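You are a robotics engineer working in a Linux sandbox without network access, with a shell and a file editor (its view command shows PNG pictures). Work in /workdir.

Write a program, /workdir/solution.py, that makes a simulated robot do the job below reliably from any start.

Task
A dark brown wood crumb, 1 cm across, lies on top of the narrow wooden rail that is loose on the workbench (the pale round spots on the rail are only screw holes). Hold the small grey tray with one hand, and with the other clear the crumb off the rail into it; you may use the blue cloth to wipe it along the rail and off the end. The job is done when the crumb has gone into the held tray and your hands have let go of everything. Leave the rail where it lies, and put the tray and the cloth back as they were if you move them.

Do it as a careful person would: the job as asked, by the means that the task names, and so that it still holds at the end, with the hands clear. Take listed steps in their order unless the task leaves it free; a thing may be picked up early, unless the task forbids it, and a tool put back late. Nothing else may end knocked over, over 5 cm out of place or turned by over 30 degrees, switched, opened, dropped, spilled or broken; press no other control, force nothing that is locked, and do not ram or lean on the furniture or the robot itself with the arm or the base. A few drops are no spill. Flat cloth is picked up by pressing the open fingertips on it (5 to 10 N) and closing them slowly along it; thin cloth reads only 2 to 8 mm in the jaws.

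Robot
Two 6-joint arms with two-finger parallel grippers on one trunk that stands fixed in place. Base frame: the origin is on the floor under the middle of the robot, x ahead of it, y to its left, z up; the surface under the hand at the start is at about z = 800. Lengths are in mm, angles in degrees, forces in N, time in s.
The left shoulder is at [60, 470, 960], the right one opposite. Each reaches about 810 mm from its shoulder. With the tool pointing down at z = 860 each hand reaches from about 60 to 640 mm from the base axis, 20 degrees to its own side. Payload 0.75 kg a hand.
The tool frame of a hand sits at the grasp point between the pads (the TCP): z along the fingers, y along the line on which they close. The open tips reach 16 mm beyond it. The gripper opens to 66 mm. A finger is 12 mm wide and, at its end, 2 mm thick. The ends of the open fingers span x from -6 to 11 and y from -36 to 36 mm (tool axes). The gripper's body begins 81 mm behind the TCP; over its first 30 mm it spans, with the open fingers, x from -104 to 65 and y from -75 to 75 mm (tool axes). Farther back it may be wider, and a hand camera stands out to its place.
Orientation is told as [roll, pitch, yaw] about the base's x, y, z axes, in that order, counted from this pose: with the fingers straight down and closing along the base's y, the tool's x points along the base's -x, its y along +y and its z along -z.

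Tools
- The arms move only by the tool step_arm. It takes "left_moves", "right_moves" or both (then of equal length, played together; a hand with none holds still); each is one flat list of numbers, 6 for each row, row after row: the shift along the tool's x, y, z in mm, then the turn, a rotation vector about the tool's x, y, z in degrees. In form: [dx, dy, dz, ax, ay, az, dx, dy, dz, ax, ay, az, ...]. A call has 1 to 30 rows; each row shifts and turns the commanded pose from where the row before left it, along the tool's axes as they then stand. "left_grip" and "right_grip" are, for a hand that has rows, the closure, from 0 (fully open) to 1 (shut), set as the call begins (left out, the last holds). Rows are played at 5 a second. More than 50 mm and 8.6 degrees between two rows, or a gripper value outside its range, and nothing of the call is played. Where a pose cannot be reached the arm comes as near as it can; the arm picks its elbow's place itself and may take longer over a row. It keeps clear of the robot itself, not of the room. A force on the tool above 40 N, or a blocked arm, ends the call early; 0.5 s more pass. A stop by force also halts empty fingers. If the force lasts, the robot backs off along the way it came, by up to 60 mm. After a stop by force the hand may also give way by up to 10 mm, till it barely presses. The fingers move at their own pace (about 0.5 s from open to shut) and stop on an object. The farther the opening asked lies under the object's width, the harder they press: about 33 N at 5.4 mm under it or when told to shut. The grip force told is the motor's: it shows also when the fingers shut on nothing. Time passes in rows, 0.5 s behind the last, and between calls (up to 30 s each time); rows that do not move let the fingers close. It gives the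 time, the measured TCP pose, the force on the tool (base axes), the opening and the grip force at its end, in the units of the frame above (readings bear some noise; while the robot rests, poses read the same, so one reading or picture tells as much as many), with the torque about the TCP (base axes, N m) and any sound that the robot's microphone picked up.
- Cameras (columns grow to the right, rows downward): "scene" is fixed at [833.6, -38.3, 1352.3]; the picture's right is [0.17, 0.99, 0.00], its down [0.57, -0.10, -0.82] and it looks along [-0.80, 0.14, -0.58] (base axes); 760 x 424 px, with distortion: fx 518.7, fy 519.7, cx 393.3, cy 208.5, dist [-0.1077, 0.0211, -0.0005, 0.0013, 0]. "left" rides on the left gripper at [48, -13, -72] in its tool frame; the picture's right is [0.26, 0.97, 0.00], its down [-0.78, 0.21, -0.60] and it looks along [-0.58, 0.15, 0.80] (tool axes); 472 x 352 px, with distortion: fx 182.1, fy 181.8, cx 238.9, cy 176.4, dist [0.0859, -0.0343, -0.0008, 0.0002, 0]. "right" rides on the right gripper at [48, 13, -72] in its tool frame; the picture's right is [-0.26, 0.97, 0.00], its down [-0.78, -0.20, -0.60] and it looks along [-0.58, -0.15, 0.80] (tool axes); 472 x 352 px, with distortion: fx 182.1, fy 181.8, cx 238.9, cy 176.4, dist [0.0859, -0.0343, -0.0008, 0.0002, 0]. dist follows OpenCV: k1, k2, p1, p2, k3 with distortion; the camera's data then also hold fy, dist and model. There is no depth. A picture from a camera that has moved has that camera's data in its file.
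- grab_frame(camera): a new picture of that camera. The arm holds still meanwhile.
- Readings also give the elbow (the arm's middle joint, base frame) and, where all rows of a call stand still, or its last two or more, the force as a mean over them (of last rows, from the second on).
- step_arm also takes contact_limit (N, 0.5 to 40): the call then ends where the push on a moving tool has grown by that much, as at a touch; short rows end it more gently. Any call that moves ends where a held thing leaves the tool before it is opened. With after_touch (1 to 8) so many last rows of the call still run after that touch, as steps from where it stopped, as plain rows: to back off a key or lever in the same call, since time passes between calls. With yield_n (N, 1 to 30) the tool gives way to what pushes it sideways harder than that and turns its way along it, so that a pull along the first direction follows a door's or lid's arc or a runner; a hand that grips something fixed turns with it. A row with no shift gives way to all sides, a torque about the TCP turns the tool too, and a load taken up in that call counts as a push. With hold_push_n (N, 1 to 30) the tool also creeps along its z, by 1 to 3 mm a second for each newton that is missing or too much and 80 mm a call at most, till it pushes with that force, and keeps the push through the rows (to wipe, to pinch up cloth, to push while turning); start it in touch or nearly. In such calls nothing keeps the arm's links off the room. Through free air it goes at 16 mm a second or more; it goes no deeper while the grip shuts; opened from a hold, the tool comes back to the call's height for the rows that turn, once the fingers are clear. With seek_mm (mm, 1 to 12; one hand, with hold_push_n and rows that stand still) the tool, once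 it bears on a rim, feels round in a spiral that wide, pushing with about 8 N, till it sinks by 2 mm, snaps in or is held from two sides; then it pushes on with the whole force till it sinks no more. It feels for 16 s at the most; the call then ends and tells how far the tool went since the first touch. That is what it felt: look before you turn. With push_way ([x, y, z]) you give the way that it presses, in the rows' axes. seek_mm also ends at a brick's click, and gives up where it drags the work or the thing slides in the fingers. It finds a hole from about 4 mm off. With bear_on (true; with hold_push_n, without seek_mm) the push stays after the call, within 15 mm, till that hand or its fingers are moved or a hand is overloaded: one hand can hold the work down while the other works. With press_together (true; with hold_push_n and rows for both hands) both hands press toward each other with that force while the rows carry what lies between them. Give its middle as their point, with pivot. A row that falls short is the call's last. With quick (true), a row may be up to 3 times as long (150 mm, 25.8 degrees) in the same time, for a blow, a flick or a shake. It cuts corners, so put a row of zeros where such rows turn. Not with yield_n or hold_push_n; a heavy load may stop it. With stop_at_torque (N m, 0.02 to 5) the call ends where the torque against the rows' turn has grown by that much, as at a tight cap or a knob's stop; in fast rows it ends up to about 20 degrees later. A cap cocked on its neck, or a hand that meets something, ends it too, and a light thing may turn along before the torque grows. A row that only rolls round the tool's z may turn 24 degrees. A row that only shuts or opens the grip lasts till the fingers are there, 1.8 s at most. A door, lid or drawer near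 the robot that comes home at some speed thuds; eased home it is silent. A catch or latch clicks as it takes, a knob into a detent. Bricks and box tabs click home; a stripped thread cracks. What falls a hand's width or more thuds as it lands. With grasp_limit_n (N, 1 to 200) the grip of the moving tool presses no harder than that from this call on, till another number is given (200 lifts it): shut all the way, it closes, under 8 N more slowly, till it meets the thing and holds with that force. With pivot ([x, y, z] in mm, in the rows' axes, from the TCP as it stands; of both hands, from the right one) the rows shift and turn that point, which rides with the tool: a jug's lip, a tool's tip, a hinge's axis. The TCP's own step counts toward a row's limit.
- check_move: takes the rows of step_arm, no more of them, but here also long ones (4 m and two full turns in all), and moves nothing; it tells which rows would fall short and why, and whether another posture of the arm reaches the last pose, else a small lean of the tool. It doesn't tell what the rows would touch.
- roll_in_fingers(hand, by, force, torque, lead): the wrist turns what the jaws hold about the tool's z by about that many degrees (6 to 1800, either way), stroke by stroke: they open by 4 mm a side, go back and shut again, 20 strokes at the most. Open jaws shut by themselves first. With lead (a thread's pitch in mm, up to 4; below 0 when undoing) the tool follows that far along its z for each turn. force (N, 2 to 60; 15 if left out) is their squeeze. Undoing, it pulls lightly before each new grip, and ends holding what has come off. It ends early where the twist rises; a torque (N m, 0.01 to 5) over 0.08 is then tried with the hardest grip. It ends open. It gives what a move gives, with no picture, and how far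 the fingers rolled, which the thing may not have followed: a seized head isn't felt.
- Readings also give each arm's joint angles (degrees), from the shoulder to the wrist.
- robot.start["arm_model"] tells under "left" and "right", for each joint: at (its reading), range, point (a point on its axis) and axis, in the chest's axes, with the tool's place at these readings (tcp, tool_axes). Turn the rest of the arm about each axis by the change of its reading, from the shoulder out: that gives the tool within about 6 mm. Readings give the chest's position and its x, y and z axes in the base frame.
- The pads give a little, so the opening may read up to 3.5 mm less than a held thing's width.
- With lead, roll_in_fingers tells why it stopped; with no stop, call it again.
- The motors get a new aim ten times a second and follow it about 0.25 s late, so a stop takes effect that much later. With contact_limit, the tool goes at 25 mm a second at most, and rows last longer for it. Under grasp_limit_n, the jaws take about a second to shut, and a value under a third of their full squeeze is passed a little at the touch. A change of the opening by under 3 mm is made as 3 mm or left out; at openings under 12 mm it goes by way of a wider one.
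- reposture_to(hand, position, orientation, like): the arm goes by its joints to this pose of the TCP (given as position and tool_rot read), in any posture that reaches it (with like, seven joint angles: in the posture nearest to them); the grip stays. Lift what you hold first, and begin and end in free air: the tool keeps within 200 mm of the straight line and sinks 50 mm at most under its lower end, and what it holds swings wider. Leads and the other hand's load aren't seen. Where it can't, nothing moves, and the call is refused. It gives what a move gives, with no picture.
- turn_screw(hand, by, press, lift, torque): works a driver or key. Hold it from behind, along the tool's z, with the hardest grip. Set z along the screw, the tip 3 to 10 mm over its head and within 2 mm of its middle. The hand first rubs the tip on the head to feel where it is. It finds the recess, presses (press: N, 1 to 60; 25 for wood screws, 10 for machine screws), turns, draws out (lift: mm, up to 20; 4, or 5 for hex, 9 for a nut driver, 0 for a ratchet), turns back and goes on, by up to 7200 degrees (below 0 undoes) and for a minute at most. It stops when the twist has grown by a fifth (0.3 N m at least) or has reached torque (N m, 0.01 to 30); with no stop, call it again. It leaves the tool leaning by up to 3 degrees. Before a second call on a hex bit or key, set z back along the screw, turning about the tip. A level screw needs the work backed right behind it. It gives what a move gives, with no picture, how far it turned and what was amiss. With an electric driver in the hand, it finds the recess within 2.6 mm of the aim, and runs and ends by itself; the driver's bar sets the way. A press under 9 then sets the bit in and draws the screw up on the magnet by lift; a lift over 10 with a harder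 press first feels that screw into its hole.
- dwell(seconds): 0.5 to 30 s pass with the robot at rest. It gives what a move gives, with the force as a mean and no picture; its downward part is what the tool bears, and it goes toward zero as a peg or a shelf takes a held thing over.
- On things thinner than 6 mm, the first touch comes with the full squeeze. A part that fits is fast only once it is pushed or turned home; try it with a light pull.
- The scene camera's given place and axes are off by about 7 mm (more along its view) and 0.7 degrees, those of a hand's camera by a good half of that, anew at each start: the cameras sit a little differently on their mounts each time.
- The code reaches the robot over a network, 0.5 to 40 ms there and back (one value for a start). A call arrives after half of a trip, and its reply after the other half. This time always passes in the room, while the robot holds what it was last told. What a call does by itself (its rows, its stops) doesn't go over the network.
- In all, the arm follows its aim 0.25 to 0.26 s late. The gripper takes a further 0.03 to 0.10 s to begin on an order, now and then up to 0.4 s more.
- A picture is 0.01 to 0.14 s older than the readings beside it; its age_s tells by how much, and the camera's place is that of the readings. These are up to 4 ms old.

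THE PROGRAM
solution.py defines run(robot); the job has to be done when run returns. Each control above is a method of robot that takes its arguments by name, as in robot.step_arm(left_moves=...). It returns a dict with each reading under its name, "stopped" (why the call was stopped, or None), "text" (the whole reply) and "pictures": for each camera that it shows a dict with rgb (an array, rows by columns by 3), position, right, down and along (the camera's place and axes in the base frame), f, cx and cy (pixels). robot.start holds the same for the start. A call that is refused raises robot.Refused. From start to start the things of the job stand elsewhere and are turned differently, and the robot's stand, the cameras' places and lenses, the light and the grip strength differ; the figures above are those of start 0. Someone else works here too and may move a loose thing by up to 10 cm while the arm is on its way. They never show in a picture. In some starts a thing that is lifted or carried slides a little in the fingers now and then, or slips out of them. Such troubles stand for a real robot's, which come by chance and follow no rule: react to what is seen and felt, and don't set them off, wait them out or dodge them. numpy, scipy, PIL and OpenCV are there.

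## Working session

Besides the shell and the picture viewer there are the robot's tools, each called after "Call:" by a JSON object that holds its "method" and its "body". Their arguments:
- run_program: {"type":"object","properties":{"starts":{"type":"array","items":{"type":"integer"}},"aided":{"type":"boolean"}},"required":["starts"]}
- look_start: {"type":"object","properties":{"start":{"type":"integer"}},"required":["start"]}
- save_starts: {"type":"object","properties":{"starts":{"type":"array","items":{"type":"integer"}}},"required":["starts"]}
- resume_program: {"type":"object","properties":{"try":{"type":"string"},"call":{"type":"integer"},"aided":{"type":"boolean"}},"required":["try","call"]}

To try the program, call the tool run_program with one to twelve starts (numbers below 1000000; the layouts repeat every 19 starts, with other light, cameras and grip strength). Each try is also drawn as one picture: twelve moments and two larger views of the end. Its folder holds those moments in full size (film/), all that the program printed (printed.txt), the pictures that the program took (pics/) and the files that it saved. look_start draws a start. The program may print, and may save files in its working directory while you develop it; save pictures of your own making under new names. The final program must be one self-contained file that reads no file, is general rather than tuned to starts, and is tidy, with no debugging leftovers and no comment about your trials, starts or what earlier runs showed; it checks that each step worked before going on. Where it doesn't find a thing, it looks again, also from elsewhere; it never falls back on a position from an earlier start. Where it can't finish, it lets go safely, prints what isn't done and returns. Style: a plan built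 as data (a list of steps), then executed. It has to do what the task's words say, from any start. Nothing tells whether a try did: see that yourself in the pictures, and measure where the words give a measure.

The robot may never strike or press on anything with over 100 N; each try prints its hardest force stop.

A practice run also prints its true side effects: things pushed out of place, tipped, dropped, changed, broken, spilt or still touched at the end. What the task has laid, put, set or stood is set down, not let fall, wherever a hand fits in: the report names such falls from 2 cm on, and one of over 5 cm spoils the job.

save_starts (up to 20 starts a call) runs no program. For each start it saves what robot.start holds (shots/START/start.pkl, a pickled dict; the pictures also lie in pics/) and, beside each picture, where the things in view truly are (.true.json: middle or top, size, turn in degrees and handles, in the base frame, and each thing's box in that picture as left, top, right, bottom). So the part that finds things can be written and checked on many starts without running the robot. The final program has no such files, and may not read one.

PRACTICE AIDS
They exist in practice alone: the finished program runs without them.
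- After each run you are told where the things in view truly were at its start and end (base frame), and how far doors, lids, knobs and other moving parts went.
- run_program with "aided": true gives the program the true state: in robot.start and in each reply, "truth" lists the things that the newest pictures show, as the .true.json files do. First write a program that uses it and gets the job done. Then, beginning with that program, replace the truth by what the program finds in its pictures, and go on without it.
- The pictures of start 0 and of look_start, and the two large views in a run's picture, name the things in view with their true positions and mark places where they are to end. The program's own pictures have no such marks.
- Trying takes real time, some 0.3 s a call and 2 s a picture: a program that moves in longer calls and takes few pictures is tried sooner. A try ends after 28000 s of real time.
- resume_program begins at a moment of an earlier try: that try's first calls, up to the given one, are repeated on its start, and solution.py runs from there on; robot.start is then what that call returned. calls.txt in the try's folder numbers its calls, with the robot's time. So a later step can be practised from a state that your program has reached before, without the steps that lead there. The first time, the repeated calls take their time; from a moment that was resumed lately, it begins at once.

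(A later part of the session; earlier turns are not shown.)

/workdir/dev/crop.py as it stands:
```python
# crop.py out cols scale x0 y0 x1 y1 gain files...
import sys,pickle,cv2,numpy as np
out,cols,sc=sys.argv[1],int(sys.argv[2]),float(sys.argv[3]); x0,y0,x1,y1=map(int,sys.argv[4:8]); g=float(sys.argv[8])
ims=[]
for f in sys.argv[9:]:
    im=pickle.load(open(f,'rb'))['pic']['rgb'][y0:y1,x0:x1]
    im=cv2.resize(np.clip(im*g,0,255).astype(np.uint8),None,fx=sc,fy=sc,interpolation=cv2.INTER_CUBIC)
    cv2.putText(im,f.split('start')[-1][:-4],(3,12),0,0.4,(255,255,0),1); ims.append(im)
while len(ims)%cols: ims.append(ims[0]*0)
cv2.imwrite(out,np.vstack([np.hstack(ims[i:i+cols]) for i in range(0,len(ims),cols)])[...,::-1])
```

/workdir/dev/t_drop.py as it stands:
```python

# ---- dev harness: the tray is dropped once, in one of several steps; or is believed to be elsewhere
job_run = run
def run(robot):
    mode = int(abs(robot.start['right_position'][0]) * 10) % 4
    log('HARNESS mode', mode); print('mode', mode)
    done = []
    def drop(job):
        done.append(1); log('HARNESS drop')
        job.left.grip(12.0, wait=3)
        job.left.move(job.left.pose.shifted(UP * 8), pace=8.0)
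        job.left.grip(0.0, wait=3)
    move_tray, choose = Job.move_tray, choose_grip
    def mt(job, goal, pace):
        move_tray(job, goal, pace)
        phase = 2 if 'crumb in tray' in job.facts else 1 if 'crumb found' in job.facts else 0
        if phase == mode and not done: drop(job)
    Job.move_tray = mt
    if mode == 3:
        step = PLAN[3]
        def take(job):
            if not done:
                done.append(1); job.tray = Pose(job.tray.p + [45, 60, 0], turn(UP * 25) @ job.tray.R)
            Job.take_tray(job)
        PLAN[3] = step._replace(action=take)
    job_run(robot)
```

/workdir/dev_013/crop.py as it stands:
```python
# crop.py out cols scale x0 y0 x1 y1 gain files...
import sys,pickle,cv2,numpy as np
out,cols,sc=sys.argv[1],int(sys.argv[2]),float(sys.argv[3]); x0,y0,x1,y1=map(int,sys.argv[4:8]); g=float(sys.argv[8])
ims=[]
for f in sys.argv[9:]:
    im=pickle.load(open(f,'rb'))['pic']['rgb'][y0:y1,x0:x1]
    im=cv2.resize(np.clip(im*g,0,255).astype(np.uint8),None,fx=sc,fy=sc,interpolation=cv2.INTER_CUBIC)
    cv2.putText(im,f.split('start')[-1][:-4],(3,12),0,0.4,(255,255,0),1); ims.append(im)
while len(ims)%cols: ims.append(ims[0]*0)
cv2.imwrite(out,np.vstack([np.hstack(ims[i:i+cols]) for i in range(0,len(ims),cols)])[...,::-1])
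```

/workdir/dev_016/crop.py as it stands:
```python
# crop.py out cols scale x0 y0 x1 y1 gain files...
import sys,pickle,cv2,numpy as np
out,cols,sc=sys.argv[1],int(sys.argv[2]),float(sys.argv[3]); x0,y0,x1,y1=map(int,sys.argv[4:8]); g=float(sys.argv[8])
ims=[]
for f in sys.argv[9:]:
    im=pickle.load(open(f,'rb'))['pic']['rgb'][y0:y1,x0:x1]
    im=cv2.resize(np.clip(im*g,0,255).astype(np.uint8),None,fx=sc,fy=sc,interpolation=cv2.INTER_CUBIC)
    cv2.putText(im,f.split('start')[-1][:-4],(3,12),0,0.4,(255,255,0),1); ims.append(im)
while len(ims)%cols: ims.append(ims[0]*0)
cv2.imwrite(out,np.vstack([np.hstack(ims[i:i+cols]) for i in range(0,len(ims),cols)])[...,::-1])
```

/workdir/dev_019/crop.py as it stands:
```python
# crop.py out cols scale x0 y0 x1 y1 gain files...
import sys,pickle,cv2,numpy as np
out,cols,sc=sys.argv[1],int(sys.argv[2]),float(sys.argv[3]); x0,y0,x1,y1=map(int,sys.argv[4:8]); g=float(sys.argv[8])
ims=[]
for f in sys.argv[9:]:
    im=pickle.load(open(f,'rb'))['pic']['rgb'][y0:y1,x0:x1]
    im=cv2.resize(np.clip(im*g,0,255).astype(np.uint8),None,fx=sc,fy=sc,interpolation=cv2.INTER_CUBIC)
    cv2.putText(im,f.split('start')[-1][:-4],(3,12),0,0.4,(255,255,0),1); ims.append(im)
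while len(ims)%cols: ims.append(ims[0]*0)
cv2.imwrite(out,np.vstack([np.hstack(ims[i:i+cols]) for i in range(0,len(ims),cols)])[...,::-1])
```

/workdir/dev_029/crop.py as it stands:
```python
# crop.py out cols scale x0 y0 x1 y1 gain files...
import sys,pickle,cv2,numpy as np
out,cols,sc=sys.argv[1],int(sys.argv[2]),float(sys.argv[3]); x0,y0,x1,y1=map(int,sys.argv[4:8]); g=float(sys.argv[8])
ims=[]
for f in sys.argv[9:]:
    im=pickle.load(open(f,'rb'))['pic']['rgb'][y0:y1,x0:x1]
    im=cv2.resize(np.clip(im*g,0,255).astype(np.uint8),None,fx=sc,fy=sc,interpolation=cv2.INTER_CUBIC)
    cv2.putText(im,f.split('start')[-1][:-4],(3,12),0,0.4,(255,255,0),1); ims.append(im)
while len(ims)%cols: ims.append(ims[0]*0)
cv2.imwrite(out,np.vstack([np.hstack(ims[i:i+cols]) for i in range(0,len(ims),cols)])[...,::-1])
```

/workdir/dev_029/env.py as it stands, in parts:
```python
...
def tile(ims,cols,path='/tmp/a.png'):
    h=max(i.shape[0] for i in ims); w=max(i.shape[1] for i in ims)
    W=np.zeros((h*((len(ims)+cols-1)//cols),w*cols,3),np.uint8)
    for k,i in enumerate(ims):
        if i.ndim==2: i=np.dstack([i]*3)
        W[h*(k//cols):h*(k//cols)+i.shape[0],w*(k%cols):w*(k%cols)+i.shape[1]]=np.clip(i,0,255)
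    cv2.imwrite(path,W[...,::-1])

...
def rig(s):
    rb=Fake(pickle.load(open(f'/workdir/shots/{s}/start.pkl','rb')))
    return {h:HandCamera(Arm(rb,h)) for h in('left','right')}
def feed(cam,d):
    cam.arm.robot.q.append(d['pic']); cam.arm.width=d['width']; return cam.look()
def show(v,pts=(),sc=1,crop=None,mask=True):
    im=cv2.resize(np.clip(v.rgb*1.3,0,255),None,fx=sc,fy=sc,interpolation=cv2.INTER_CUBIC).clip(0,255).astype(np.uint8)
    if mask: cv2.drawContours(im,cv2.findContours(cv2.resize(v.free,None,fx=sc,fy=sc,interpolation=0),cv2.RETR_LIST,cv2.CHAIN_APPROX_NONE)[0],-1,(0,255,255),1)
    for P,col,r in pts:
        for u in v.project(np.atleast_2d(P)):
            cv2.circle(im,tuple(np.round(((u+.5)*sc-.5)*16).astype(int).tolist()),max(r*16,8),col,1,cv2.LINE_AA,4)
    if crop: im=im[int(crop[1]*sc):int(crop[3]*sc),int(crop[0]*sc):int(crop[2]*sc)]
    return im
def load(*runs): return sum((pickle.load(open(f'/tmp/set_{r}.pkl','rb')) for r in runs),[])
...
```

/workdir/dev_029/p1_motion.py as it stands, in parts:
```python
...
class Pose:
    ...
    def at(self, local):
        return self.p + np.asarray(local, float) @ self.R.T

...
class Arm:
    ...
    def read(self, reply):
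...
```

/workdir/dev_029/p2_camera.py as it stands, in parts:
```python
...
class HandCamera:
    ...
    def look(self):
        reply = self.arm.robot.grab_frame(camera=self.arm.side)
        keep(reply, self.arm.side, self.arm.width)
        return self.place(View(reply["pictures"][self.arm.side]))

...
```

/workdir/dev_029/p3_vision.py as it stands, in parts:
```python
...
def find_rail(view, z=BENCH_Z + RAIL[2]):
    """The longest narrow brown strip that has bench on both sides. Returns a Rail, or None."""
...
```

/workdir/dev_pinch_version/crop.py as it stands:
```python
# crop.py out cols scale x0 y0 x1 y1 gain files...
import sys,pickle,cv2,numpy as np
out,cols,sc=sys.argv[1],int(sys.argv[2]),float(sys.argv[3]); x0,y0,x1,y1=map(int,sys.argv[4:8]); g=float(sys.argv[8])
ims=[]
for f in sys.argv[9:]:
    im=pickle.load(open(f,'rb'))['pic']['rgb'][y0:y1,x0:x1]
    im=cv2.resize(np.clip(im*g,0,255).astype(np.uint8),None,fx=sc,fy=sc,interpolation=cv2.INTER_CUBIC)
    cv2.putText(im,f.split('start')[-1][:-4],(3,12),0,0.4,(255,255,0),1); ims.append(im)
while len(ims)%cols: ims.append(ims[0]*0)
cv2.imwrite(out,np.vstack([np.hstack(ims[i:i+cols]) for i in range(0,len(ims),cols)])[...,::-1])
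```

Call:
{"method": "run_program", "body": {"starts": [114,117,119,120,122,124,127,128], "aided": true}}

```text
start 114: the program ran to its end; ended at 136 s after 125 calls; force stops 0; side effects: none; picture: runs/031_start114/film.png
truly, at the start (base frame, mm): screw tray middle [367.0, 100.0, 816.0], turned -166.0 degrees; bung chip middle [420.0, -30.0, 840.0], turned 90.0 degrees; aft toe rail middle [420.0, -300.0, 819.0], turned 90.0 degrees; flat pry bar middle [625.0, -131.0, 812.0], turned 90.0 degrees; spare pack release button middle [473.0, -390.0, 825.0], slid to -0.0 (shut 0.0, open 4.0); microfibre cloth middle [449.0, 401.0, 803.0], its own corners [[636.0, 256.0, 804.0], [593.0, 577.0, 803.0], [273.0, 540.0, 804.0], [315.0, 220.0, 803.0]], 100% lying open; battery pack middle [530.0, -390.0, 822.0], turned 180.0 degrees; toe rail screw middle [688.0, 62.0, 807.0], turned 90.0 degrees
truly, at the end (base frame, mm): screw tray middle [371.0, 98.0, 816.0], turned -165.0 degrees; bung chip middle [365.0, 63.0, 806.0], turned -141.0 degrees; aft toe rail middle [420.0, -300.0, 819.0], turned 90.0 degrees; flat pry bar middle [625.0, -131.0, 812.0], turned 90.0 degrees; spare pack release button middle [473.0, -390.0, 825.0], slid to -0.0 (shut 0.0, open 4.0); microfibre cloth middle [449.0, 401.0, 803.0], its own corners [[636.0, 256.0, 804.0], [593.0, 577.0, 803.0], [273.0, 540.0, 804.0], [315.0, 220.0, 803.0]], 100% lying open; battery pack middle [530.0, -390.0, 822.0], turned 180.0 degrees; forward toe rail middle [688.0, -352.0, 819.0], turned 90.0 degrees; toe rail screw middle [688.0, 293.0, 807.0], turned 90.0 degrees; toe rail screw middle [688.0, 62.0, 807.0], turned 90.0 degrees; long screwdriver middle [745.0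, 19.0, 813.0], turned -92.0 degrees; battery charger middle [560.0, -535.0, 824.0], turned 90.0 degrees; sanding block middle [755.0, 310.0, 815.0], turned 92.0 degrees
truly, parts that move: spare pack release button slides from 0 (shut) to 4 (open) mm: -0 at the start, -0 to -0 on the way, -0 at the end
mode 0
Setback (bring the tray to the rail): the tray is not in the hand
Done: the crumb is in the tray, and the tray is back in its place.

start 117: the program ran to its end; ended at 84 s after 62 calls; force stops 0; side effects: screw tray was pushed out of place; picture: runs/031_start117/film.png
truly, at the start (base frame, mm): screw tray middle [345.0, 69.0, 816.0], turned 6.0 degrees; bung chip middle [470.0, -30.0, 840.0], turned 90.0 degrees; aft toe rail middle [470.0, -300.0, 819.0], turned 90.0 degrees; microfibre cloth middle [499.0, 401.0, 803.0], its own corners [[686.0, 256.0, 804.0], [643.0, 577.0, 803.0], [323.0, 540.0, 804.0], [365.0, 220.0, 803.0]], 100% lying open; flat pry bar middle [675.0, -131.0, 812.0], turned 90.0 degrees; spare pack release button middle [523.0, -390.0, 825.0], slid to -0.0 (shut 0.0, open 4.0); battery pack middle [580.0, -390.0, 822.0], turned 180.0 degrees; toe rail screw middle [738.0, 293.0, 807.0], turned 90.0 degrees
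truly, at the end (base frame, mm): screw tray middle [540.0, 76.0, 816.0], turned 54.0 degrees; bung chip middle [470.0, -30.0, 840.0], turned 90.0 degrees; aft toe rail middle [470.0, -300.0, 819.0], turned 90.0 degrees; toe rail screw middle [738.0, 293.0, 807.0], turned 90.0 degrees; toe rail screw middle [738.0, 62.0, 807.0], turned 90.0 degrees; microfibre cloth middle [499.0, 401.0, 803.0], its own corners [[686.0, 256.0, 804.0], [643.0, 577.0, 803.0], [323.0, 540.0, 804.0], [365.0, 220.0, 803.0]], 100% lying open; long screwdriver middle [795.0, 19.0, 813.0], turned -92.0 degrees; spare pack release button middle [523.0, -390.0, 825.0], slid to -0.0 (shut 0.0, open 4.0); flat pry bar middle [675.0, -131.0, 812.0], turned 90.0 degrees; battery pack middle [580.0, -390.0, 822.0], turned 180.0 degrees; forward toe rail middle [738.0, -352.0, 819.0], turned 90.0 degrees
truly, parts that move: spare pack release button slides from 0 (shut) to 4 (open) mm: -0 at the start, -0 to -0 on the way, -0 at the end
mode 1
Setback (hold the tray against the rail's end): the tray does not line up with the rail
Setback: the tray is not in the hand
Setback (take hold of the tray): no wall of the tray can be taken
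Setback (take hold of the tray): no wall of the tray can be taken
Setback (take hold of the tray): no wall of the tray can be taken
Setback (take hold of the tray): no wall of the tray can be taken
Setback (take hold of the tray): no wall of the tray can be taken
Setback (take hold of the tray): no wall of the tray can be taken
Setback (take hold of the tray): no wall of the tray can be taken
Setback (take hold of the tray): no wall of the tray can be taken
Setback (take hold of the tray): no wall of the tray can be taken
Setback (take hold of the tray): no wall of the tray can be taken
Setback (take hold of the tray): no wall of the tray can be taken
Not done: could not take hold of the tray. The crumb is not in the tray. The tray is not known to be back in its place.

start 119: the program ran to its end; ended at 139 s after 122 calls; force stops 0; side effects: none; picture: runs/031_start119/film.png
truly, at the start (base frame, mm): screw tray middle [312.0, 17.0, 816.0], turned 24.0 degrees; bung chip middle [420.0, -30.0, 840.0], turned 90.0 degrees; aft toe rail middle [420.0, -300.0, 819.0], turned 90.0 degrees; flat pry bar middle [625.0, -131.0, 812.0], turned 90.0 degrees; microfibre cloth middle [449.0, 401.0, 803.0], its own corners [[636.0, 256.0, 804.0], [593.0, 577.0, 803.0], [273.0, 540.0, 804.0], [315.0, 220.0, 803.0]], 100% lying open; battery pack middle [530.0, -390.0, 822.0], turned 180.0 degrees
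truly, at the end (base frame, mm): screw tray middle [314.0, 4.0, 816.0], turned 24.0 degrees; bung chip middle [273.0, 4.0, 806.0], turned 96.0 degrees; aft toe rail middle [419.0, -299.0, 819.0], turned 90.0 degrees; flat pry bar middle [625.0, -131.0, 812.0], turned 90.0 degrees; spare pack release button middle [473.0, -390.0, 825.0], slid to -0.0 (shut 0.0, open 4.0); battery pack middle [530.0, -390.0, 822.0], turned 180.0 degrees; forward toe rail middle [688.0, -352.0, 819.0], turned 90.0 degrees; microfibre cloth middle [449.0, 401.0, 803.0], its own corners [[636.0, 256.0, 804.0], [593.0, 577.0, 803.0], [273.0, 540.0, 804.0], [315.0, 220.0, 803.0]], 100% lying open; battery charger middle [560.0, -535.0, 824.0], turned 90.0 degrees
truly, parts that move: spare pack release button slides from 0 (shut) to 4 (open) mm: -0 at the start, -0 to -0 on the way, -0 at the end
mode 3
Setback (take hold of the tray): the tray is not where it was seen
Done: the crumb is in the tray, and the tray is back in its place.

start 120: the program ran to its end; ended at 127 s after 116 calls; force stops 0; side effects: none; picture: runs/031_start120/film.png
truly, at the start (base frame, mm): screw tray middle [567.0, 106.0, 816.0], turned -83.0 degrees; bung chip middle [470.0, -30.0, 840.0], turned 90.0 degrees; aft toe rail middle [470.0, -300.0, 819.0], turned 90.0 degrees; microfibre cloth middle [499.0, 401.0, 803.0], its own corners [[686.0, 256.0, 804.0], [643.0, 577.0, 803.0], [323.0, 540.0, 804.0], [365.0, 220.0, 803.0]], 100% lying open; spare pack release button middle [523.0, -390.0, 825.0], slid to -0.0 (shut 0.0, open 4.0); flat pry bar middle [675.0, -131.0, 812.0], turned 90.0 degrees; battery pack middle [580.0, -390.0, 822.0], turned 180.0 degrees
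truly, at the end (base frame, mm): screw tray middle [568.0, 105.0, 816.0], turned -83.0 degrees; bung chip middle [570.0, 62.0, 806.0], turned 87.0 degrees; aft toe rail middle [470.0, -303.0, 819.0], turned 90.0 degrees; toe rail screw middle [738.0, 293.0, 807.0], turned 90.0 degrees; flat pry bar middle [675.0, -131.0, 812.0], turned 90.0 degrees; toe rail screw middle [738.0, 62.0, 807.0], turned 90.0 degrees; spare pack release button middle [523.0, -390.0, 825.0], slid to -0.0 (shut 0.0, open 4.0); microfibre cloth middle [499.0, 401.0, 803.0], its own corners [[686.0, 256.0, 804.0], [643.0, 577.0, 803.0], [323.0, 540.0, 804.0], [365.0, 220.0, 803.0]], 100% lying open; battery pack middle [580.0, -390.0, 822.0], turned 180.0 degrees; long screwdriver middle [795.0, 19.0, 813.0], turned -92.0 degrees; sanding block middle [805.0, 310.0, 815.0], turned 92.0 degrees; forward toe rail middle [738.0, -352.0, 819.0], turned 90.0 degrees; toe rail screw middle [738.0, 523.0, 807.0], turned 90.0 degrees; rubber mallet middle [845.0, -390.0, 825.0], turned 93.0 degrees; battery charger middle [610.0, -535.0, 824.0], turned 90.0 degrees; sponge middle [810.0, 500.0, 816.0]
truly, parts that move: spare pack release button slides from 0 (shut) to 4 (open) mm: -0 at the start, -0 to -0 on the way, -0 at the end
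mode 3
Setback (take hold of the tray): the tray is not where it was seen
Done: the crumb is in the tray, and the tray is back in its place.

start 122: the program ran to its end; ended at 159 s after 159 calls; force stops 0; side effects: none; picture: runs/031_start122/film.png
truly, at the start (base frame, mm): screw tray middle [430.0, 104.0, 816.0], turned -93.0 degrees; bung chip middle [420.0, -30.0, 840.0], turned 90.0 degrees; aft toe rail middle [420.0, -300.0, 819.0], turned 90.0 degrees; microfibre cloth middle [449.0, 401.0, 803.0], its own corners [[636.0, 256.0, 804.0], [593.0, 577.0, 803.0], [273.0, 540.0, 804.0], [315.0, 220.0, 803.0]], 100% lying open; flat pry bar middle [625.0, -131.0, 812.0], turned 90.0 degrees; spare pack release button middle [473.0, -390.0, 825.0], slid to -0.0 (shut 0.0, open 4.0); battery pack middle [530.0, -390.0, 822.0], turned 180.0 degrees; toe rail screw middle [688.0, 293.0, 807.0], turned 90.0 degrees
truly, at the end (base frame, mm): screw tray middle [433.0, 100.0, 816.0], turned -94.0 degrees; bung chip middle [425.0, 48.0, 807.0], turned 161.0 degrees; aft toe rail middle [420.0, -301.0, 819.0], turned 90.0 degrees; flat pry bar middle [625.0, -131.0, 812.0], turned 90.0 degrees; spare pack release button middle [473.0, -390.0, 825.0], slid to -0.0 (shut 0.0, open 4.0); microfibre cloth middle [449.0, 401.0, 803.0], its own corners [[636.0, 256.0, 804.0], [593.0, 577.0, 803.0], [273.0, 540.0, 804.0], [315.0, 220.0, 803.0]], 100% lying open; battery pack middle [530.0, -390.0, 822.0], turned 180.0 degrees; toe rail screw middle [688.0, 62.0, 807.0], turned 90.0 degrees; forward toe rail middle [688.0, -352.0, 819.0], turned 90.0 degrees; battery charger middle [560.0, -535.0, 824.0], turned 90.0 degrees
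truly, parts that move: spare pack release button slides from 0 (shut) to 4 (open) mm: -0 at the start, -0 to -0 on the way, -0 at the end
mode 3
Setback (take hold of the tray): the tray is not where it was seen
Setback (take hold of the tray): the tray has slid in the fingers
Done: the crumb is in the tray, and the tray is back in its place.

start 124: the program ran to its end; ended at 136 s after 126 calls; force stops 0; side effects: none; picture: runs/031_start124/film.png
truly, at the start (base frame, mm): screw tray middle [504.0, 97.0, 816.0], turned 3.0 degrees; aft toe rail middle [470.0, -300.0, 819.0], turned 90.0 degrees; spare pack release button middle [523.0, -390.0, 825.0], slid to -0.0 (shut 0.0, open 4.0); flat pry bar middle [675.0, -131.0, 812.0], turned 90.0 degrees; battery pack middle [580.0, -390.0, 822.0], turned 180.0 degrees; microfibre cloth middle [499.0, 401.0, 803.0], its own corners [[686.0, 256.0, 804.0], [643.0, 577.0, 803.0], [323.0, 540.0, 804.0], [365.0, 220.0, 803.0]], 100% lying open
truly, at the end (base frame, mm): screw tray middle [505.0, 95.0, 816.0], turned 2.0 degrees; bung chip middle [484.0, 69.0, 807.0], turned 112.0 degrees; aft toe rail middle [470.0, -299.0, 819.0], turned 90.0 degrees; spare pack release button middle [523.0, -390.0, 825.0], slid to -0.0 (shut 0.0, open 4.0); flat pry bar middle [675.0, -131.0, 812.0], turned 90.0 degrees; microfibre cloth middle [499.0, 401.0, 803.0], its own corners [[686.0, 256.0, 804.0], [643.0, 577.0, 803.0], [323.0, 540.0, 804.0], [365.0, 220.0, 803.0]], 100% lying open; battery pack middle [580.0, -390.0, 822.0], turned 180.0 degrees; forward toe rail middle [738.0, -352.0, 819.0], turned 90.0 degrees; battery charger middle [610.0, -535.0, 824.0], turned 90.0 degrees
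truly, parts that move: spare pack release button slides from 0 (shut) to 4 (open) mm: -0 at the start, -0 to -0 on the way, -0 at the end
mode 2
Setback (put the tray back): the tray is not in the hand
Done: the crumb is in the tray, and the tray is back in its place.

start 127: the program ran to its end; ended at 171 s after 153 calls; force stops 0; side effects: none; picture: runs/031_start127/film.png
truly, at the start (base frame, mm): screw tray middle [565.0, 155.0, 816.0], turned -156.0 degrees; bung chip middle [470.0, -30.0, 840.0], turned 90.0 degrees; microfibre cloth middle [499.0, 401.0, 803.0], its own corners [[686.0, 256.0, 804.0], [643.0, 577.0, 803.0], [323.0, 540.0, 804.0], [365.0, 220.0, 803.0]], 100% lying open; aft toe rail middle [470.0, -300.0, 819.0], turned 90.0 degrees
truly, at the end (base frame, mm): screw tray middle [565.0, 154.0, 816.0], turned -156.0 degrees; bung chip middle [556.0, 165.0, 806.0], turned 115.0 degrees; aft toe rail middle [469.0, -302.0, 819.0], turned 90.0 degrees; microfibre cloth middle [499.0, 401.0, 803.0], its own corners [[686.0, 256.0, 804.0], [643.0, 577.0, 803.0], [323.0, 540.0, 804.0], [365.0, 220.0, 803.0]], 100% lying open; spare pack release button middle [523.0, -390.0, 825.0], slid to -0.0 (shut 0.0, open 4.0); flat pry bar middle [675.0, -131.0, 812.0], turned 90.0 degrees; battery pack middle [580.0, -390.0, 822.0], turned 180.0 degrees; toe rail screw middle [738.0, 62.0, 807.0], turned 90.0 degrees; forward toe rail middle [738.0, -352.0, 819.0], turned 90.0 degrees; battery charger middle [610.0, -535.0, 824.0], turned 90.0 degrees; rubber mallet middle [845.0, -390.0, 825.0], turned 93.0 degrees
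truly, parts that move: spare pack release button slides from 0 (shut) to 4 (open) mm: -0 at the start, -0 to -0 on the way, -0 at the end
mode 2
Setback (sweep the crumb into the tray): the crumb is not where it was seen
Setback (sweep the crumb into the tray): the crumb is not where it was seen
Setback (put the tray back): the tray has slid in the fingers
Done: the crumb is in the tray, and the tray is back in its place.

start 128: the program ran to its end; ended at 145 s after 126 calls; force stops 0; side effects: none; picture: runs/031_start128/film.png
truly, at the start (base frame, mm): screw tray middle [511.0, 113.0, 816.0], turned 44.0 degrees; aft toe rail middle [420.0, -300.0, 819.0], turned 90.0 degrees; microfibre cloth middle [449.0, 401.0, 803.0], its own corners [[636.0, 256.0, 804.0], [593.0, 577.0, 803.0], [273.0, 540.0, 804.0], [315.0, 220.0, 803.0]], 100% lying open; spare pack release button middle [473.0, -390.0, 825.0], slid to -0.0 (shut 0.0, open 4.0); flat pry bar middle [625.0, -131.0, 812.0], turned 90.0 degrees
truly, at the end (base frame, mm): screw tray middle [514.0, 113.0, 816.0], turned 44.0 degrees; bung chip middle [473.0, 94.0, 806.0], turned -120.0 degrees; aft toe rail middle [420.0, -300.0, 819.0], turned 90.0 degrees; toe rail screw middle [688.0, 293.0, 807.0], turned 90.0 degrees; flat pry bar middle [625.0, -131.0, 812.0], turned 90.0 degrees; spare pack release button middle [473.0, -390.0, 825.0], slid to -0.0 (shut 0.0, open 4.0); toe rail screw middle [688.0, 62.0, 807.0], turned 90.0 degrees; microfibre cloth middle [449.0, 401.0, 803.0], its own corners [[636.0, 256.0, 804.0], [593.0, 577.0, 803.0], [273.0, 540.0, 804.0], [315.0, 220.0, 803.0]], 100% lying open; battery pack middle [530.0, -390.0, 822.0], turned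 180.0 degrees; long screwdriver middle [745.0, 19.0, 813.0], turned -92.0 degrees; forward toe rail middle [688.0, -352.0, 819.0], turned 90.0 degrees; battery charger middle [560.0, -535.0, 824.0], turned 90.0 degrees; rubber mallet middle [795.0, -390.0, 825.0], turned 93.0 degrees
truly, parts that move: spare pack release button slides from 0 (shut) to 4 (open) mm: -0 at the start, -0 to -0 on the way, -0 at the end
mode 0
Setback (bring the tray to the rail): the tray is not in the hand
Done: the crumb is in the tray, and the tray is back in its place.
```

```bash
cd /workdir; awk '/hold the tray against/{p=1} p' runs/031_start117/log.txt | head -50 | cut -c1-170; grep 'grip choice' runs/031_start117/log.txt | head -3; echo; grep -nE 'STEP|SETBACK|TOUCH|^spots|^LOOK.*right|^rail' runs/031_start127/log.txt | sed -n 7,60p | cut -c1-190
```

```text
STEP hold the tray against the rail's end
move right [486.  -11.1 938. ] err [-1.  -0.5 -0.1] q [ 46.  35.  63.   6.  52. 169.] off [-0.1 -0.  -0.1 -0.1 -0.2 -0.2]
LOOK 11 right  tray [550, 109, 828] 56 2 chip [470, -30, 840] 90 0
rail (([465.7,  27.7, 838. ]), (88.7), True)
locate_tray [(1.0)] [547.9 113.5 819.1] 54.3 tilt [ 1.2 -0.7]
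MOUTH gap 54.0 across 12.3 twist -0.1
move left [516.5 119.  826.4] err [0.5 0.3 1.4] q [31. 53. 49. 19. 78. 80.] off [ 0.  -0.3  0.5  0.  -0.4  0.1]
HARNESS drop
grip left 12.0 -> 11.9
move left [518.4 118.5 837.9] err [ 0.7 -0.2 -0.1] q [31. 53. 47. 19. 79. 81.] off [ 0.1 -0.4  0.7  0.  -0.4  0.1]
grip left 0.0 -> 0.0
LOOK 12 right  tray [540, 76, 816] 54 0 chip [470, -30, 840] 90 0
rail (([465.9,  26.3, 838. ]), (88.5), True)
locate_tray [(0.96)] [537.6  79.8 809.3] 50.8 tilt [-4.3 -3.1]
MOUTH gap 11.6 across 2.3 twist -3.6
move left [516.1 121.3 825.9] err [ 1.  -1.3  2.2] q [31. 51. 52. 20. 75. 83.] off [ 0.1 -0.4  0.9 -0.1 -0.5  0.2]
LOOK 13 right  tray [540, 76, 816] 54 0 chip [470, -30, 840] 90 0
rail (([466. ,  27.1, 838. ]), (88.5), True)
locate_tray [(0.91)] [537.   80.9 806.8] 51.3 tilt [-3.  -3.7]
MOUTH gap 13.9 across 3.4 twist -3.1
move left [514.9 120.3 825.6] err [0.4 0.2 1. ] q [31. 50. 55. 19. 72. 86.] off [ 0.  -0.3  0.8  0.  -0.4  0.1]
LOOK 14 right  tray [540, 76, 816] 54 0 chip [470, -30, 840] 90 0
rail (([466.2,  27.3, 838. ]), (88.5), True)
locate_tray [(0.89)] [537.   80.8 807.2] 51.4 tilt [-3.  -3.9]
MOUTH gap 14.2 across 3.6 twist -3.0
move left [513.1 120.1 825.2] err [0.6 0.6 1.4] q [31. 48. 58. 20. 70. 89.] off [ 0.1 -0.2  0.9 -0.  -0.5  0.2]
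LOOK 15 right  tray [540, 76, 816] 54 0 chip [470, -30, 840] 90 0
rail (([466.4,  26.7, 838. ]), (88.2), True)
SETBACK the tray does not line up with the rail
LOOK 16 left  tray [540, 76, 816] 54 0 chip [470, -30, 840] 90 0
STEP find the tray
move right [ 384.7 -135.4  928. ] err [1.2 2.  2.4] q [ 44.   8. 106.   7.  41. 165.] off [-0.   0.  -0.  -0.4  0.1  0. ]
move left [513.6 120.7 890. ] err [-2.2 -0.1 -2.8] q [31. 45. 53. 19. 78. 92.] off [ 0.1 -0.2  0.5 -0.1 -0.3  0.1]
grip left 66.0 -> 65.9
move left [ 410.  270. 1060.] err [ 1.1  0.3 -3.3] q [  8.  -0. 100.  46.  78.  88.] off [ 0.1 -0.4  0.3 -0.2 -0.2  0.3]
LOOK 17 left  tray [540, 76, 816] 54 0 chip [470, -30, 840] 90 0
search_tray 1.23 [552.   88.  819.2] 48.0
move left [552. 173. 950.] err [-2.3  1.3 -0.8] q [ 20.  36.  61.  31.  74. 104.] off [ 0.2 -0.1 -0.3 -0.3 -0.   0.2]
LOOK 18 left  tray [540, 76, 816] 54 0 chip [470, -30, 840] 90 0
locate_tray [(0.97)] [548.3  80.  794.5] 51.7 tilt [-0.8 -2. ]
STEP take hold of the tray
grip choice [-63.5  10.   10. ] -39 lean 27 merit -18.7
SETBACK no wall of the tray can be taken
STEP take hold of the tray
grip choice [-63.5  10.   10. ] -39 lean 27 merit -18.7
SETBACK no wall of the tray can be taken
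STEP take hold of the tray
grip choice [-63.5  10.   10. ] -39 lean 27 merit -18.7
SETBACK no wall of the tray can be taken
STEP take hold of the tray
grip choice [26.  43.5 10. ] -176 lean 27 merit 18.9
grip choice [-63.5  10.   10. ] -39 lean 27 merit -18.7
grip choice [-63.5  10.   10. ] -39 lean 27 merit -18.7

35:STEP bring the tray to the rail
42:STEP find the crumb
44:LOOK 10 right  tray [467, 120, 828] -179 1 chip [470, -30, 840] 90 0
45:rail (([468. ,  23.1, 838. ]), (87.1), True)
46:spots on rail [(0.23, ([311.4,   5.6])), (0.18, ([53.4, -1.8])), (0.11, ([312.,  -6.]))]
47:STEP hold the tray against the rail's end
49:LOOK 11 right  tray [467, 120, 828] -179 1 chip [470, -30, 840] 90 0
50:rail (([466.5,  21.4, 838. ]), (87.4), True)
54:LOOK 12 right  tray [467, 79, 827] 180 7 chip [470, -30, 840] 90 0
55:rail (([466.8,  24. , 838. ]), (87.5), True)
59:LOOK 13 right  tray [473, 84, 830] -180 6 chip [470, -30, 840] 90 0
60:rail (([467.3,  22.6, 838. ]), (87.3), True)
77:LOOK 14 right  tray [476, 84, 817] -179 1 chip [470, -30, 840] 90 0
78:rail (([467.7,  22.4, 838. ]), (87.2), True)
82:LOOK 15 right  tray [474, 71, 817] -179 1 chip [470, -30, 840] 90 0
83:rail (([467. ,  20.9, 838. ]), (87.4), True)
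90:STEP sweep the crumb into the tray
93:LOOK 17 right  tray [473, 65, 817] -179 1
94:rail (([ 482.4, -160.3,  838. ]), (85.1), False)
95:spots on rail [(0.1, ([326.4,  -8.1])), (0.07, ([263.7,   5.7])), (0.07, ([241.7,   5.7]))]
96:spots on bench [(0.16, ([ 451.8, -342.7,  802.5])), (0.1, ([ 449.4, -355.1,  802.5])), (0.06, ([ 453.8, -279.9,  802.5]))]
97:SETBACK the crumb is not where it was seen
101:STEP find the crumb
104:LOOK 19 right  tray [473, 65, 817] -179 1 chip [470, -31, 840] 90 0
105:rail (([468.2,  18.8, 838. ]), (87.0), True)
106:spots on rail [(0.25, ([310.2,   5.5])), (0.23, ([48.9, -0.7])), (0.13, ([96.1, -8.1]))]
107:STEP sweep the crumb into the tray
110:LOOK 20 right  tray [473, 64, 817] -179 1
111:rail (([ 484.4, -143. ,  838. ]), (84.9), False)
112:spots on rail [(0.11, ([322.6,  -9.3])), (0.08, ([240.3,   5.6])), (0.07, ([277.2, -11.6]))]
113:spots on bench [(0.14, ([ 448.9, -364. ,  802.5])), (0.1, ([ 452.7, -298.2,  802.5])), (0.07, ([ 448.5, -340.9,  802.5]))]
114:SETBACK the crumb is not where it was seen
118:STEP find the crumb
121:LOOK 22 right  tray [473, 64, 817] -179 1 chip [470, -31, 840] 90 0
122:rail (([469.7,  18.4, 838. ]), (86.7), True)
123:spots on rail [(0.25, ([310.3,   4.4])), (0.19, ([49.2,  0.1])), (0.15, ([310.7,  -5.9]))]
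124:STEP sweep the crumb into the tray
127:LOOK 23 right  tray [473, 64, 817] -179 1 chip [470, -31, 840] 90 0
128:rail (([473.8,  17.1, 838. ]), (86.1), True)
129:spots on rail [(0.45, ([51.1,  0.8])), (0.07, ([150.5, -11.1])), (0.07, ([98.1, -4. ]))]
131:LOOK 24 right  tray [473, 64, 817] -179 1 chip [470, -31, 840] 90 0
145:LOOK 25 right  tray [473, 64, 817] -179 1 chip [470, -32, 840] 90 0
148:TOUCH [-0.7 10.4  1.2] steer 0 back 51.1 across -0.9
157:LOOK 27 right  tray [473, 64, 817] -179 1 chip [469, -13, 840] 94 0
160:TOUCH [-2.   8.3  0.8] steer 0 back 32.3 across 0.8
171:LOOK 29 right  tray [473, 63, 817] -179 1 chip [469, 6, 840] 92 0
174:TOUCH [ 0.3 10.1  0.4] steer 0 back 12.7 across 3.0
181:LOOK 31 right  tray [473, 64, 817] -178 1 chip [470, 78, 807] 92 1
187:STEP put the tray back
201:SETBACK the tray has slid in the fingers
202:STEP set the slid tray down
211:STEP find the tray
220:STEP take hold of the tray
239:STEP put the tray back
```

```bash
cd /workdir; awk '/hold the tray against/{exit} {print}' runs/031_start117/log.txt | tail -42 | cut -c1-170; cd runs; python3 ../dev/crop.py /tmp/a.png 3 1.0 0 0 472 352 1.2 031_start117/v009_left.pkl 031_start117/v011_right.pkl 031_start127/v010_right.pkl
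```

```text
move right [437.1 -62.2 938. ] err [-1.1  0.3 -0.4] q [ 46.  21.  87.   7.  42. 167.] off [ 0.1  0.  -0.1 -0.5 -0.1  0.4]
LOOK 2 right  tray [345, 69, 816] 6 0 chip [470, -30, 840] 90 0
rail (([469.3,  24.2, 838. ]), (87.1), True)
STEP find the tray
move right [ 384.7 -135.4  928. ] err [0.9 1.4 1.2] q [ 44.   8. 106.   7.  40. 165.] off [ 0.   0.1 -0.2 -0.3  0.3  0.4]
move left [ 410.  270. 1060.] err [1.1 1.3 0. ] q [ 7. -0. 99. 46. 79. 89.] off [ 0.2 -0.2  0.2 -0.1 -0.3  0.1]
LOOK 3 left  tray [345, 69, 816] 6 0 chip [470, -30, 840] 90 0
search_tray 1.17 [360.   96.  819.2] 6.0
move left [360. 181. 950.] err [ 0.3 -0.4  0.9] q [ 30.   2. 112.  35.  53. 102.] off [ 0.2 -0.1  0.1 -0.2 -0.   0.4]
LOOK 4 left  tray [345, 69, 816] 6 0 chip [470, -30, 840] 90 0
locate_tray [(0.99)] [351.8  74.4 791.6] 3.5 tilt [-2.4 -1.2]
STEP take hold of the tray
grip choice [26.  43.5 10. ] -176 lean 27 merit 18.9
move left [428.6 120.4 921.8] err [-0.2 -0.9 -1.3] q [ 37.  53.  32.  16. 114.  46.] off [ 0.1 -0.1 -0.1 -0.2  0.2 -0. ]
LOOK 5 left  tray [345, 69, 816] 6 0 chip [470, -30, 840] 90 0
locate_tray [(1.0)] [349.4  63.9 793.3] 5.0 tilt [-2.7 -1.2]
follow (([-3.7, -9.9,  1.8]), (1.495627076719328))
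grip left 34.0 -> 34.0
move left [393.5 110.5 855.4] err [ 1.9 -0.9  3.5] q [40. 47. 56. 16. 95. 44.] off [ 0.  -0.1  0.5  0.  -0.2 -0.2]
LOOK 6 left  tray [345, 69, 816] 6 0 chip [470, -30, 840] 90 0
locate_tray [(1.0)] [345.2  66.9 791.6] 4.1 tilt [-3.6 -1.2]
follow (([-3.7,  2.7, -1.3]), (-0.8539330501144384))
move left [367.3 112.  804. ] err [1.5 0.1 2. ] q [42. 46. 69. 16. 83. 42.] off [ 0.1 -0.   0.6  0.1 -0.2 -0.2]
LOOK 7 left  tray [345, 69, 816] 6 0 chip [470, -30, 840] 90 0
follow (([-4.4,  0.7,  0.5]), (-0.7965389985203761))
grip left 0.0 -> 1.9
move left [367.8 111.5 824.1] err [-1.8  1.4 -1.9] q [42. 44. 69. 16. 85. 42.] off [ 0.1  0.1  0.2  0.1 -0.1  0. ]
LOOK 8 left  tray [343, 70, 832] 6 1 chip [470, -30, 840] 90 0
held fit 0.67
in hand True width 1.9 [26.1 42.8 11.4] lean 27.6
STEP bring the tray to the rail
move left [365.9 112.9 823.3] err [ 0.3 -0.3  0. ] q [42. 44. 69. 16. 85. 42.] off [0.1 0.1 0.2 0.1 0.  0. ]
move left [440.5 234.2 823.3] err [-2.7 -1.1 -2. ] q [27. 42. 72. 11. 87. 28.] off [-0.   0.   0.  -0.1  0.1  0. ]
move left [528.7 155.1 820.3] err [-0.2  0.8 -2.3] q [25. 54. 50. 25. 80. 73.] off [ 0.  -0.4  0.5 -0.  -0.4  0.1]
LOOK 9 left  tray [550, 110, 828] 56 2 chip [470, -30, 840] 90 0
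held fit 0.67
in hand True width 1.9 [26.1 43.  11.8] lean 27.4
STEP find the crumb
move right [457.5 -33.7 948. ] err [-0.9 -0.6 -2.7] q [ 46.  27.  75.   5.  48. 170.] off [-0.1 -0.  -0.1 -0.1  0.1  0. ]
LOOK 10 right  tray [550, 109, 828] 56 2 chip [470, -30, 840] 90 0
rail (([465.6,  25.8, 838. ]), (87.5), True)
spots on rail [(0.24, ([43.2, -1.5])), (0.12, ([299.3,  -6. ])), (0.12, ([7.7, 9.6]))]
```

View /tmp/a.png

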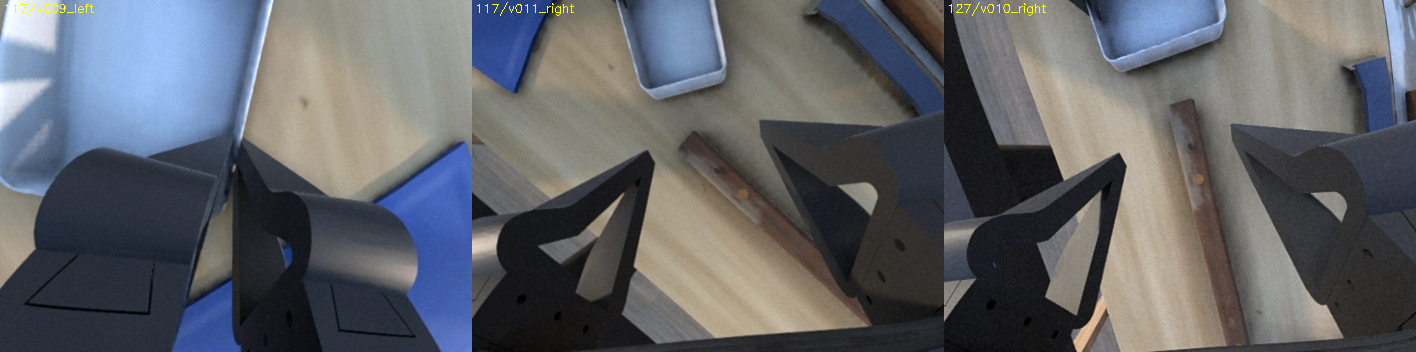

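```bash
cd /workdir
cat > /tmp/r1.py <<'E'
exec(open('/workdir/dev/env.py').read())
cam=rig(3)['right']
ims=[]
for k in (1,2):
    v=feed(cam,pickle.load(open(f'/workdir/runs/031_start117/v00{k}_right.pkl','rb')))
    r=find_rail(v); print(r.end,r.heading,r.end_seen)
    ims+=[show(v,[(np.array([r.at(b) for b in range(0,300,10)]),(255,0,0),1)]), v.brown*255.+v.bench*90]
tile(ims,2)
E
python3 /tmp/r1.py; head -5 runs/031_start117/log.txt | cut -c1-200
```

```text
[477.1  27.5 838. ] 86.81770883320671 False
[469.1  24.5 838. ] 87.13131430981696 True
HARNESS mode 1
STEP find the rail
move right [ 400. -160. 1020.] err [-0.4 -0.1  1. ] q [26.  5. 99. 43. 63. 99.] off [ 0.1 -0.   0.  -0.2 -0.2  0.3]
LOOK 1 right  tray [345, 69, 816] 6 0 chip [470, -30, 840] 90 0
move right [437.1 -62.2 938. ] err [-1.1  0.3 -0.4] q [ 46.  21.  87.   7.  42. 167.] off [ 0.1  0.  -0.1 -0.5 -0.1  0.4]
```

View /tmp/a.png

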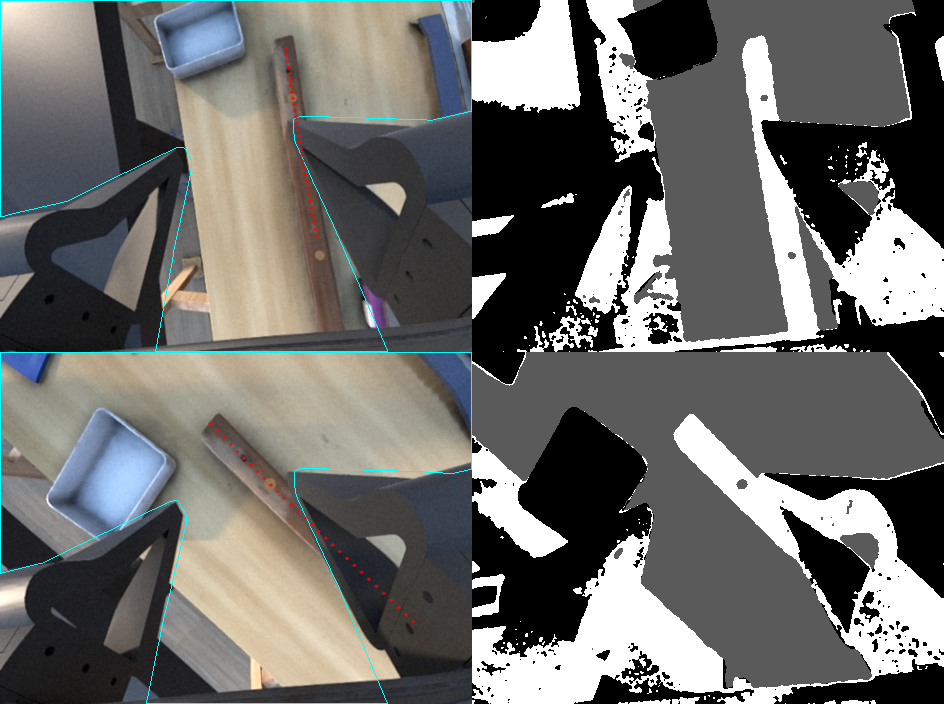

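Call:
{"method": "save_starts", "body": {"starts": [117]}}

```text
shots/117: start.pkl, pics/000_scene.true.json, pics/000_right.true.json, pics/000_left.true.json
```

```bash
cd /workdir; cat > /tmp/r1.py <<'E'
exec(open('/workdir/dev/env.py').read())
cam=rig(117)['right']
ms=measure_strip
def measure_strip(view,c,h,l):
    r=ms(view,c,h,l); print('  strip',c,round(h),round(l),r and (r[0],r[1].end,round(r[1].heading),r[1].end_seen)); return r
ims=[]
for k in (1,):
    v=feed(cam,pickle.load(open(f'/workdir/runs/031_start117/v00{k}_right.pkl','rb')))
    r=find_rail(v); print(r.end,r.heading,r.end_seen)
    ims+=[show(v,[(np.array([r.at(b) for b in range(0,300,10)]),(255,0,0),1)]), v.brown*255.+v.bench*90]
tile(ims,2)
E
python3 /tmp/r1.py
```

```text
  strip [ 373.6 -229.8  838. ] 57 296 (np.int64(140), array([489.5,  11. , 838. ]), 54, True)
  strip [249.9  53.2 838. ] 91 189 None
[489.5  11.  838. ] 54.387650281246664 True
```

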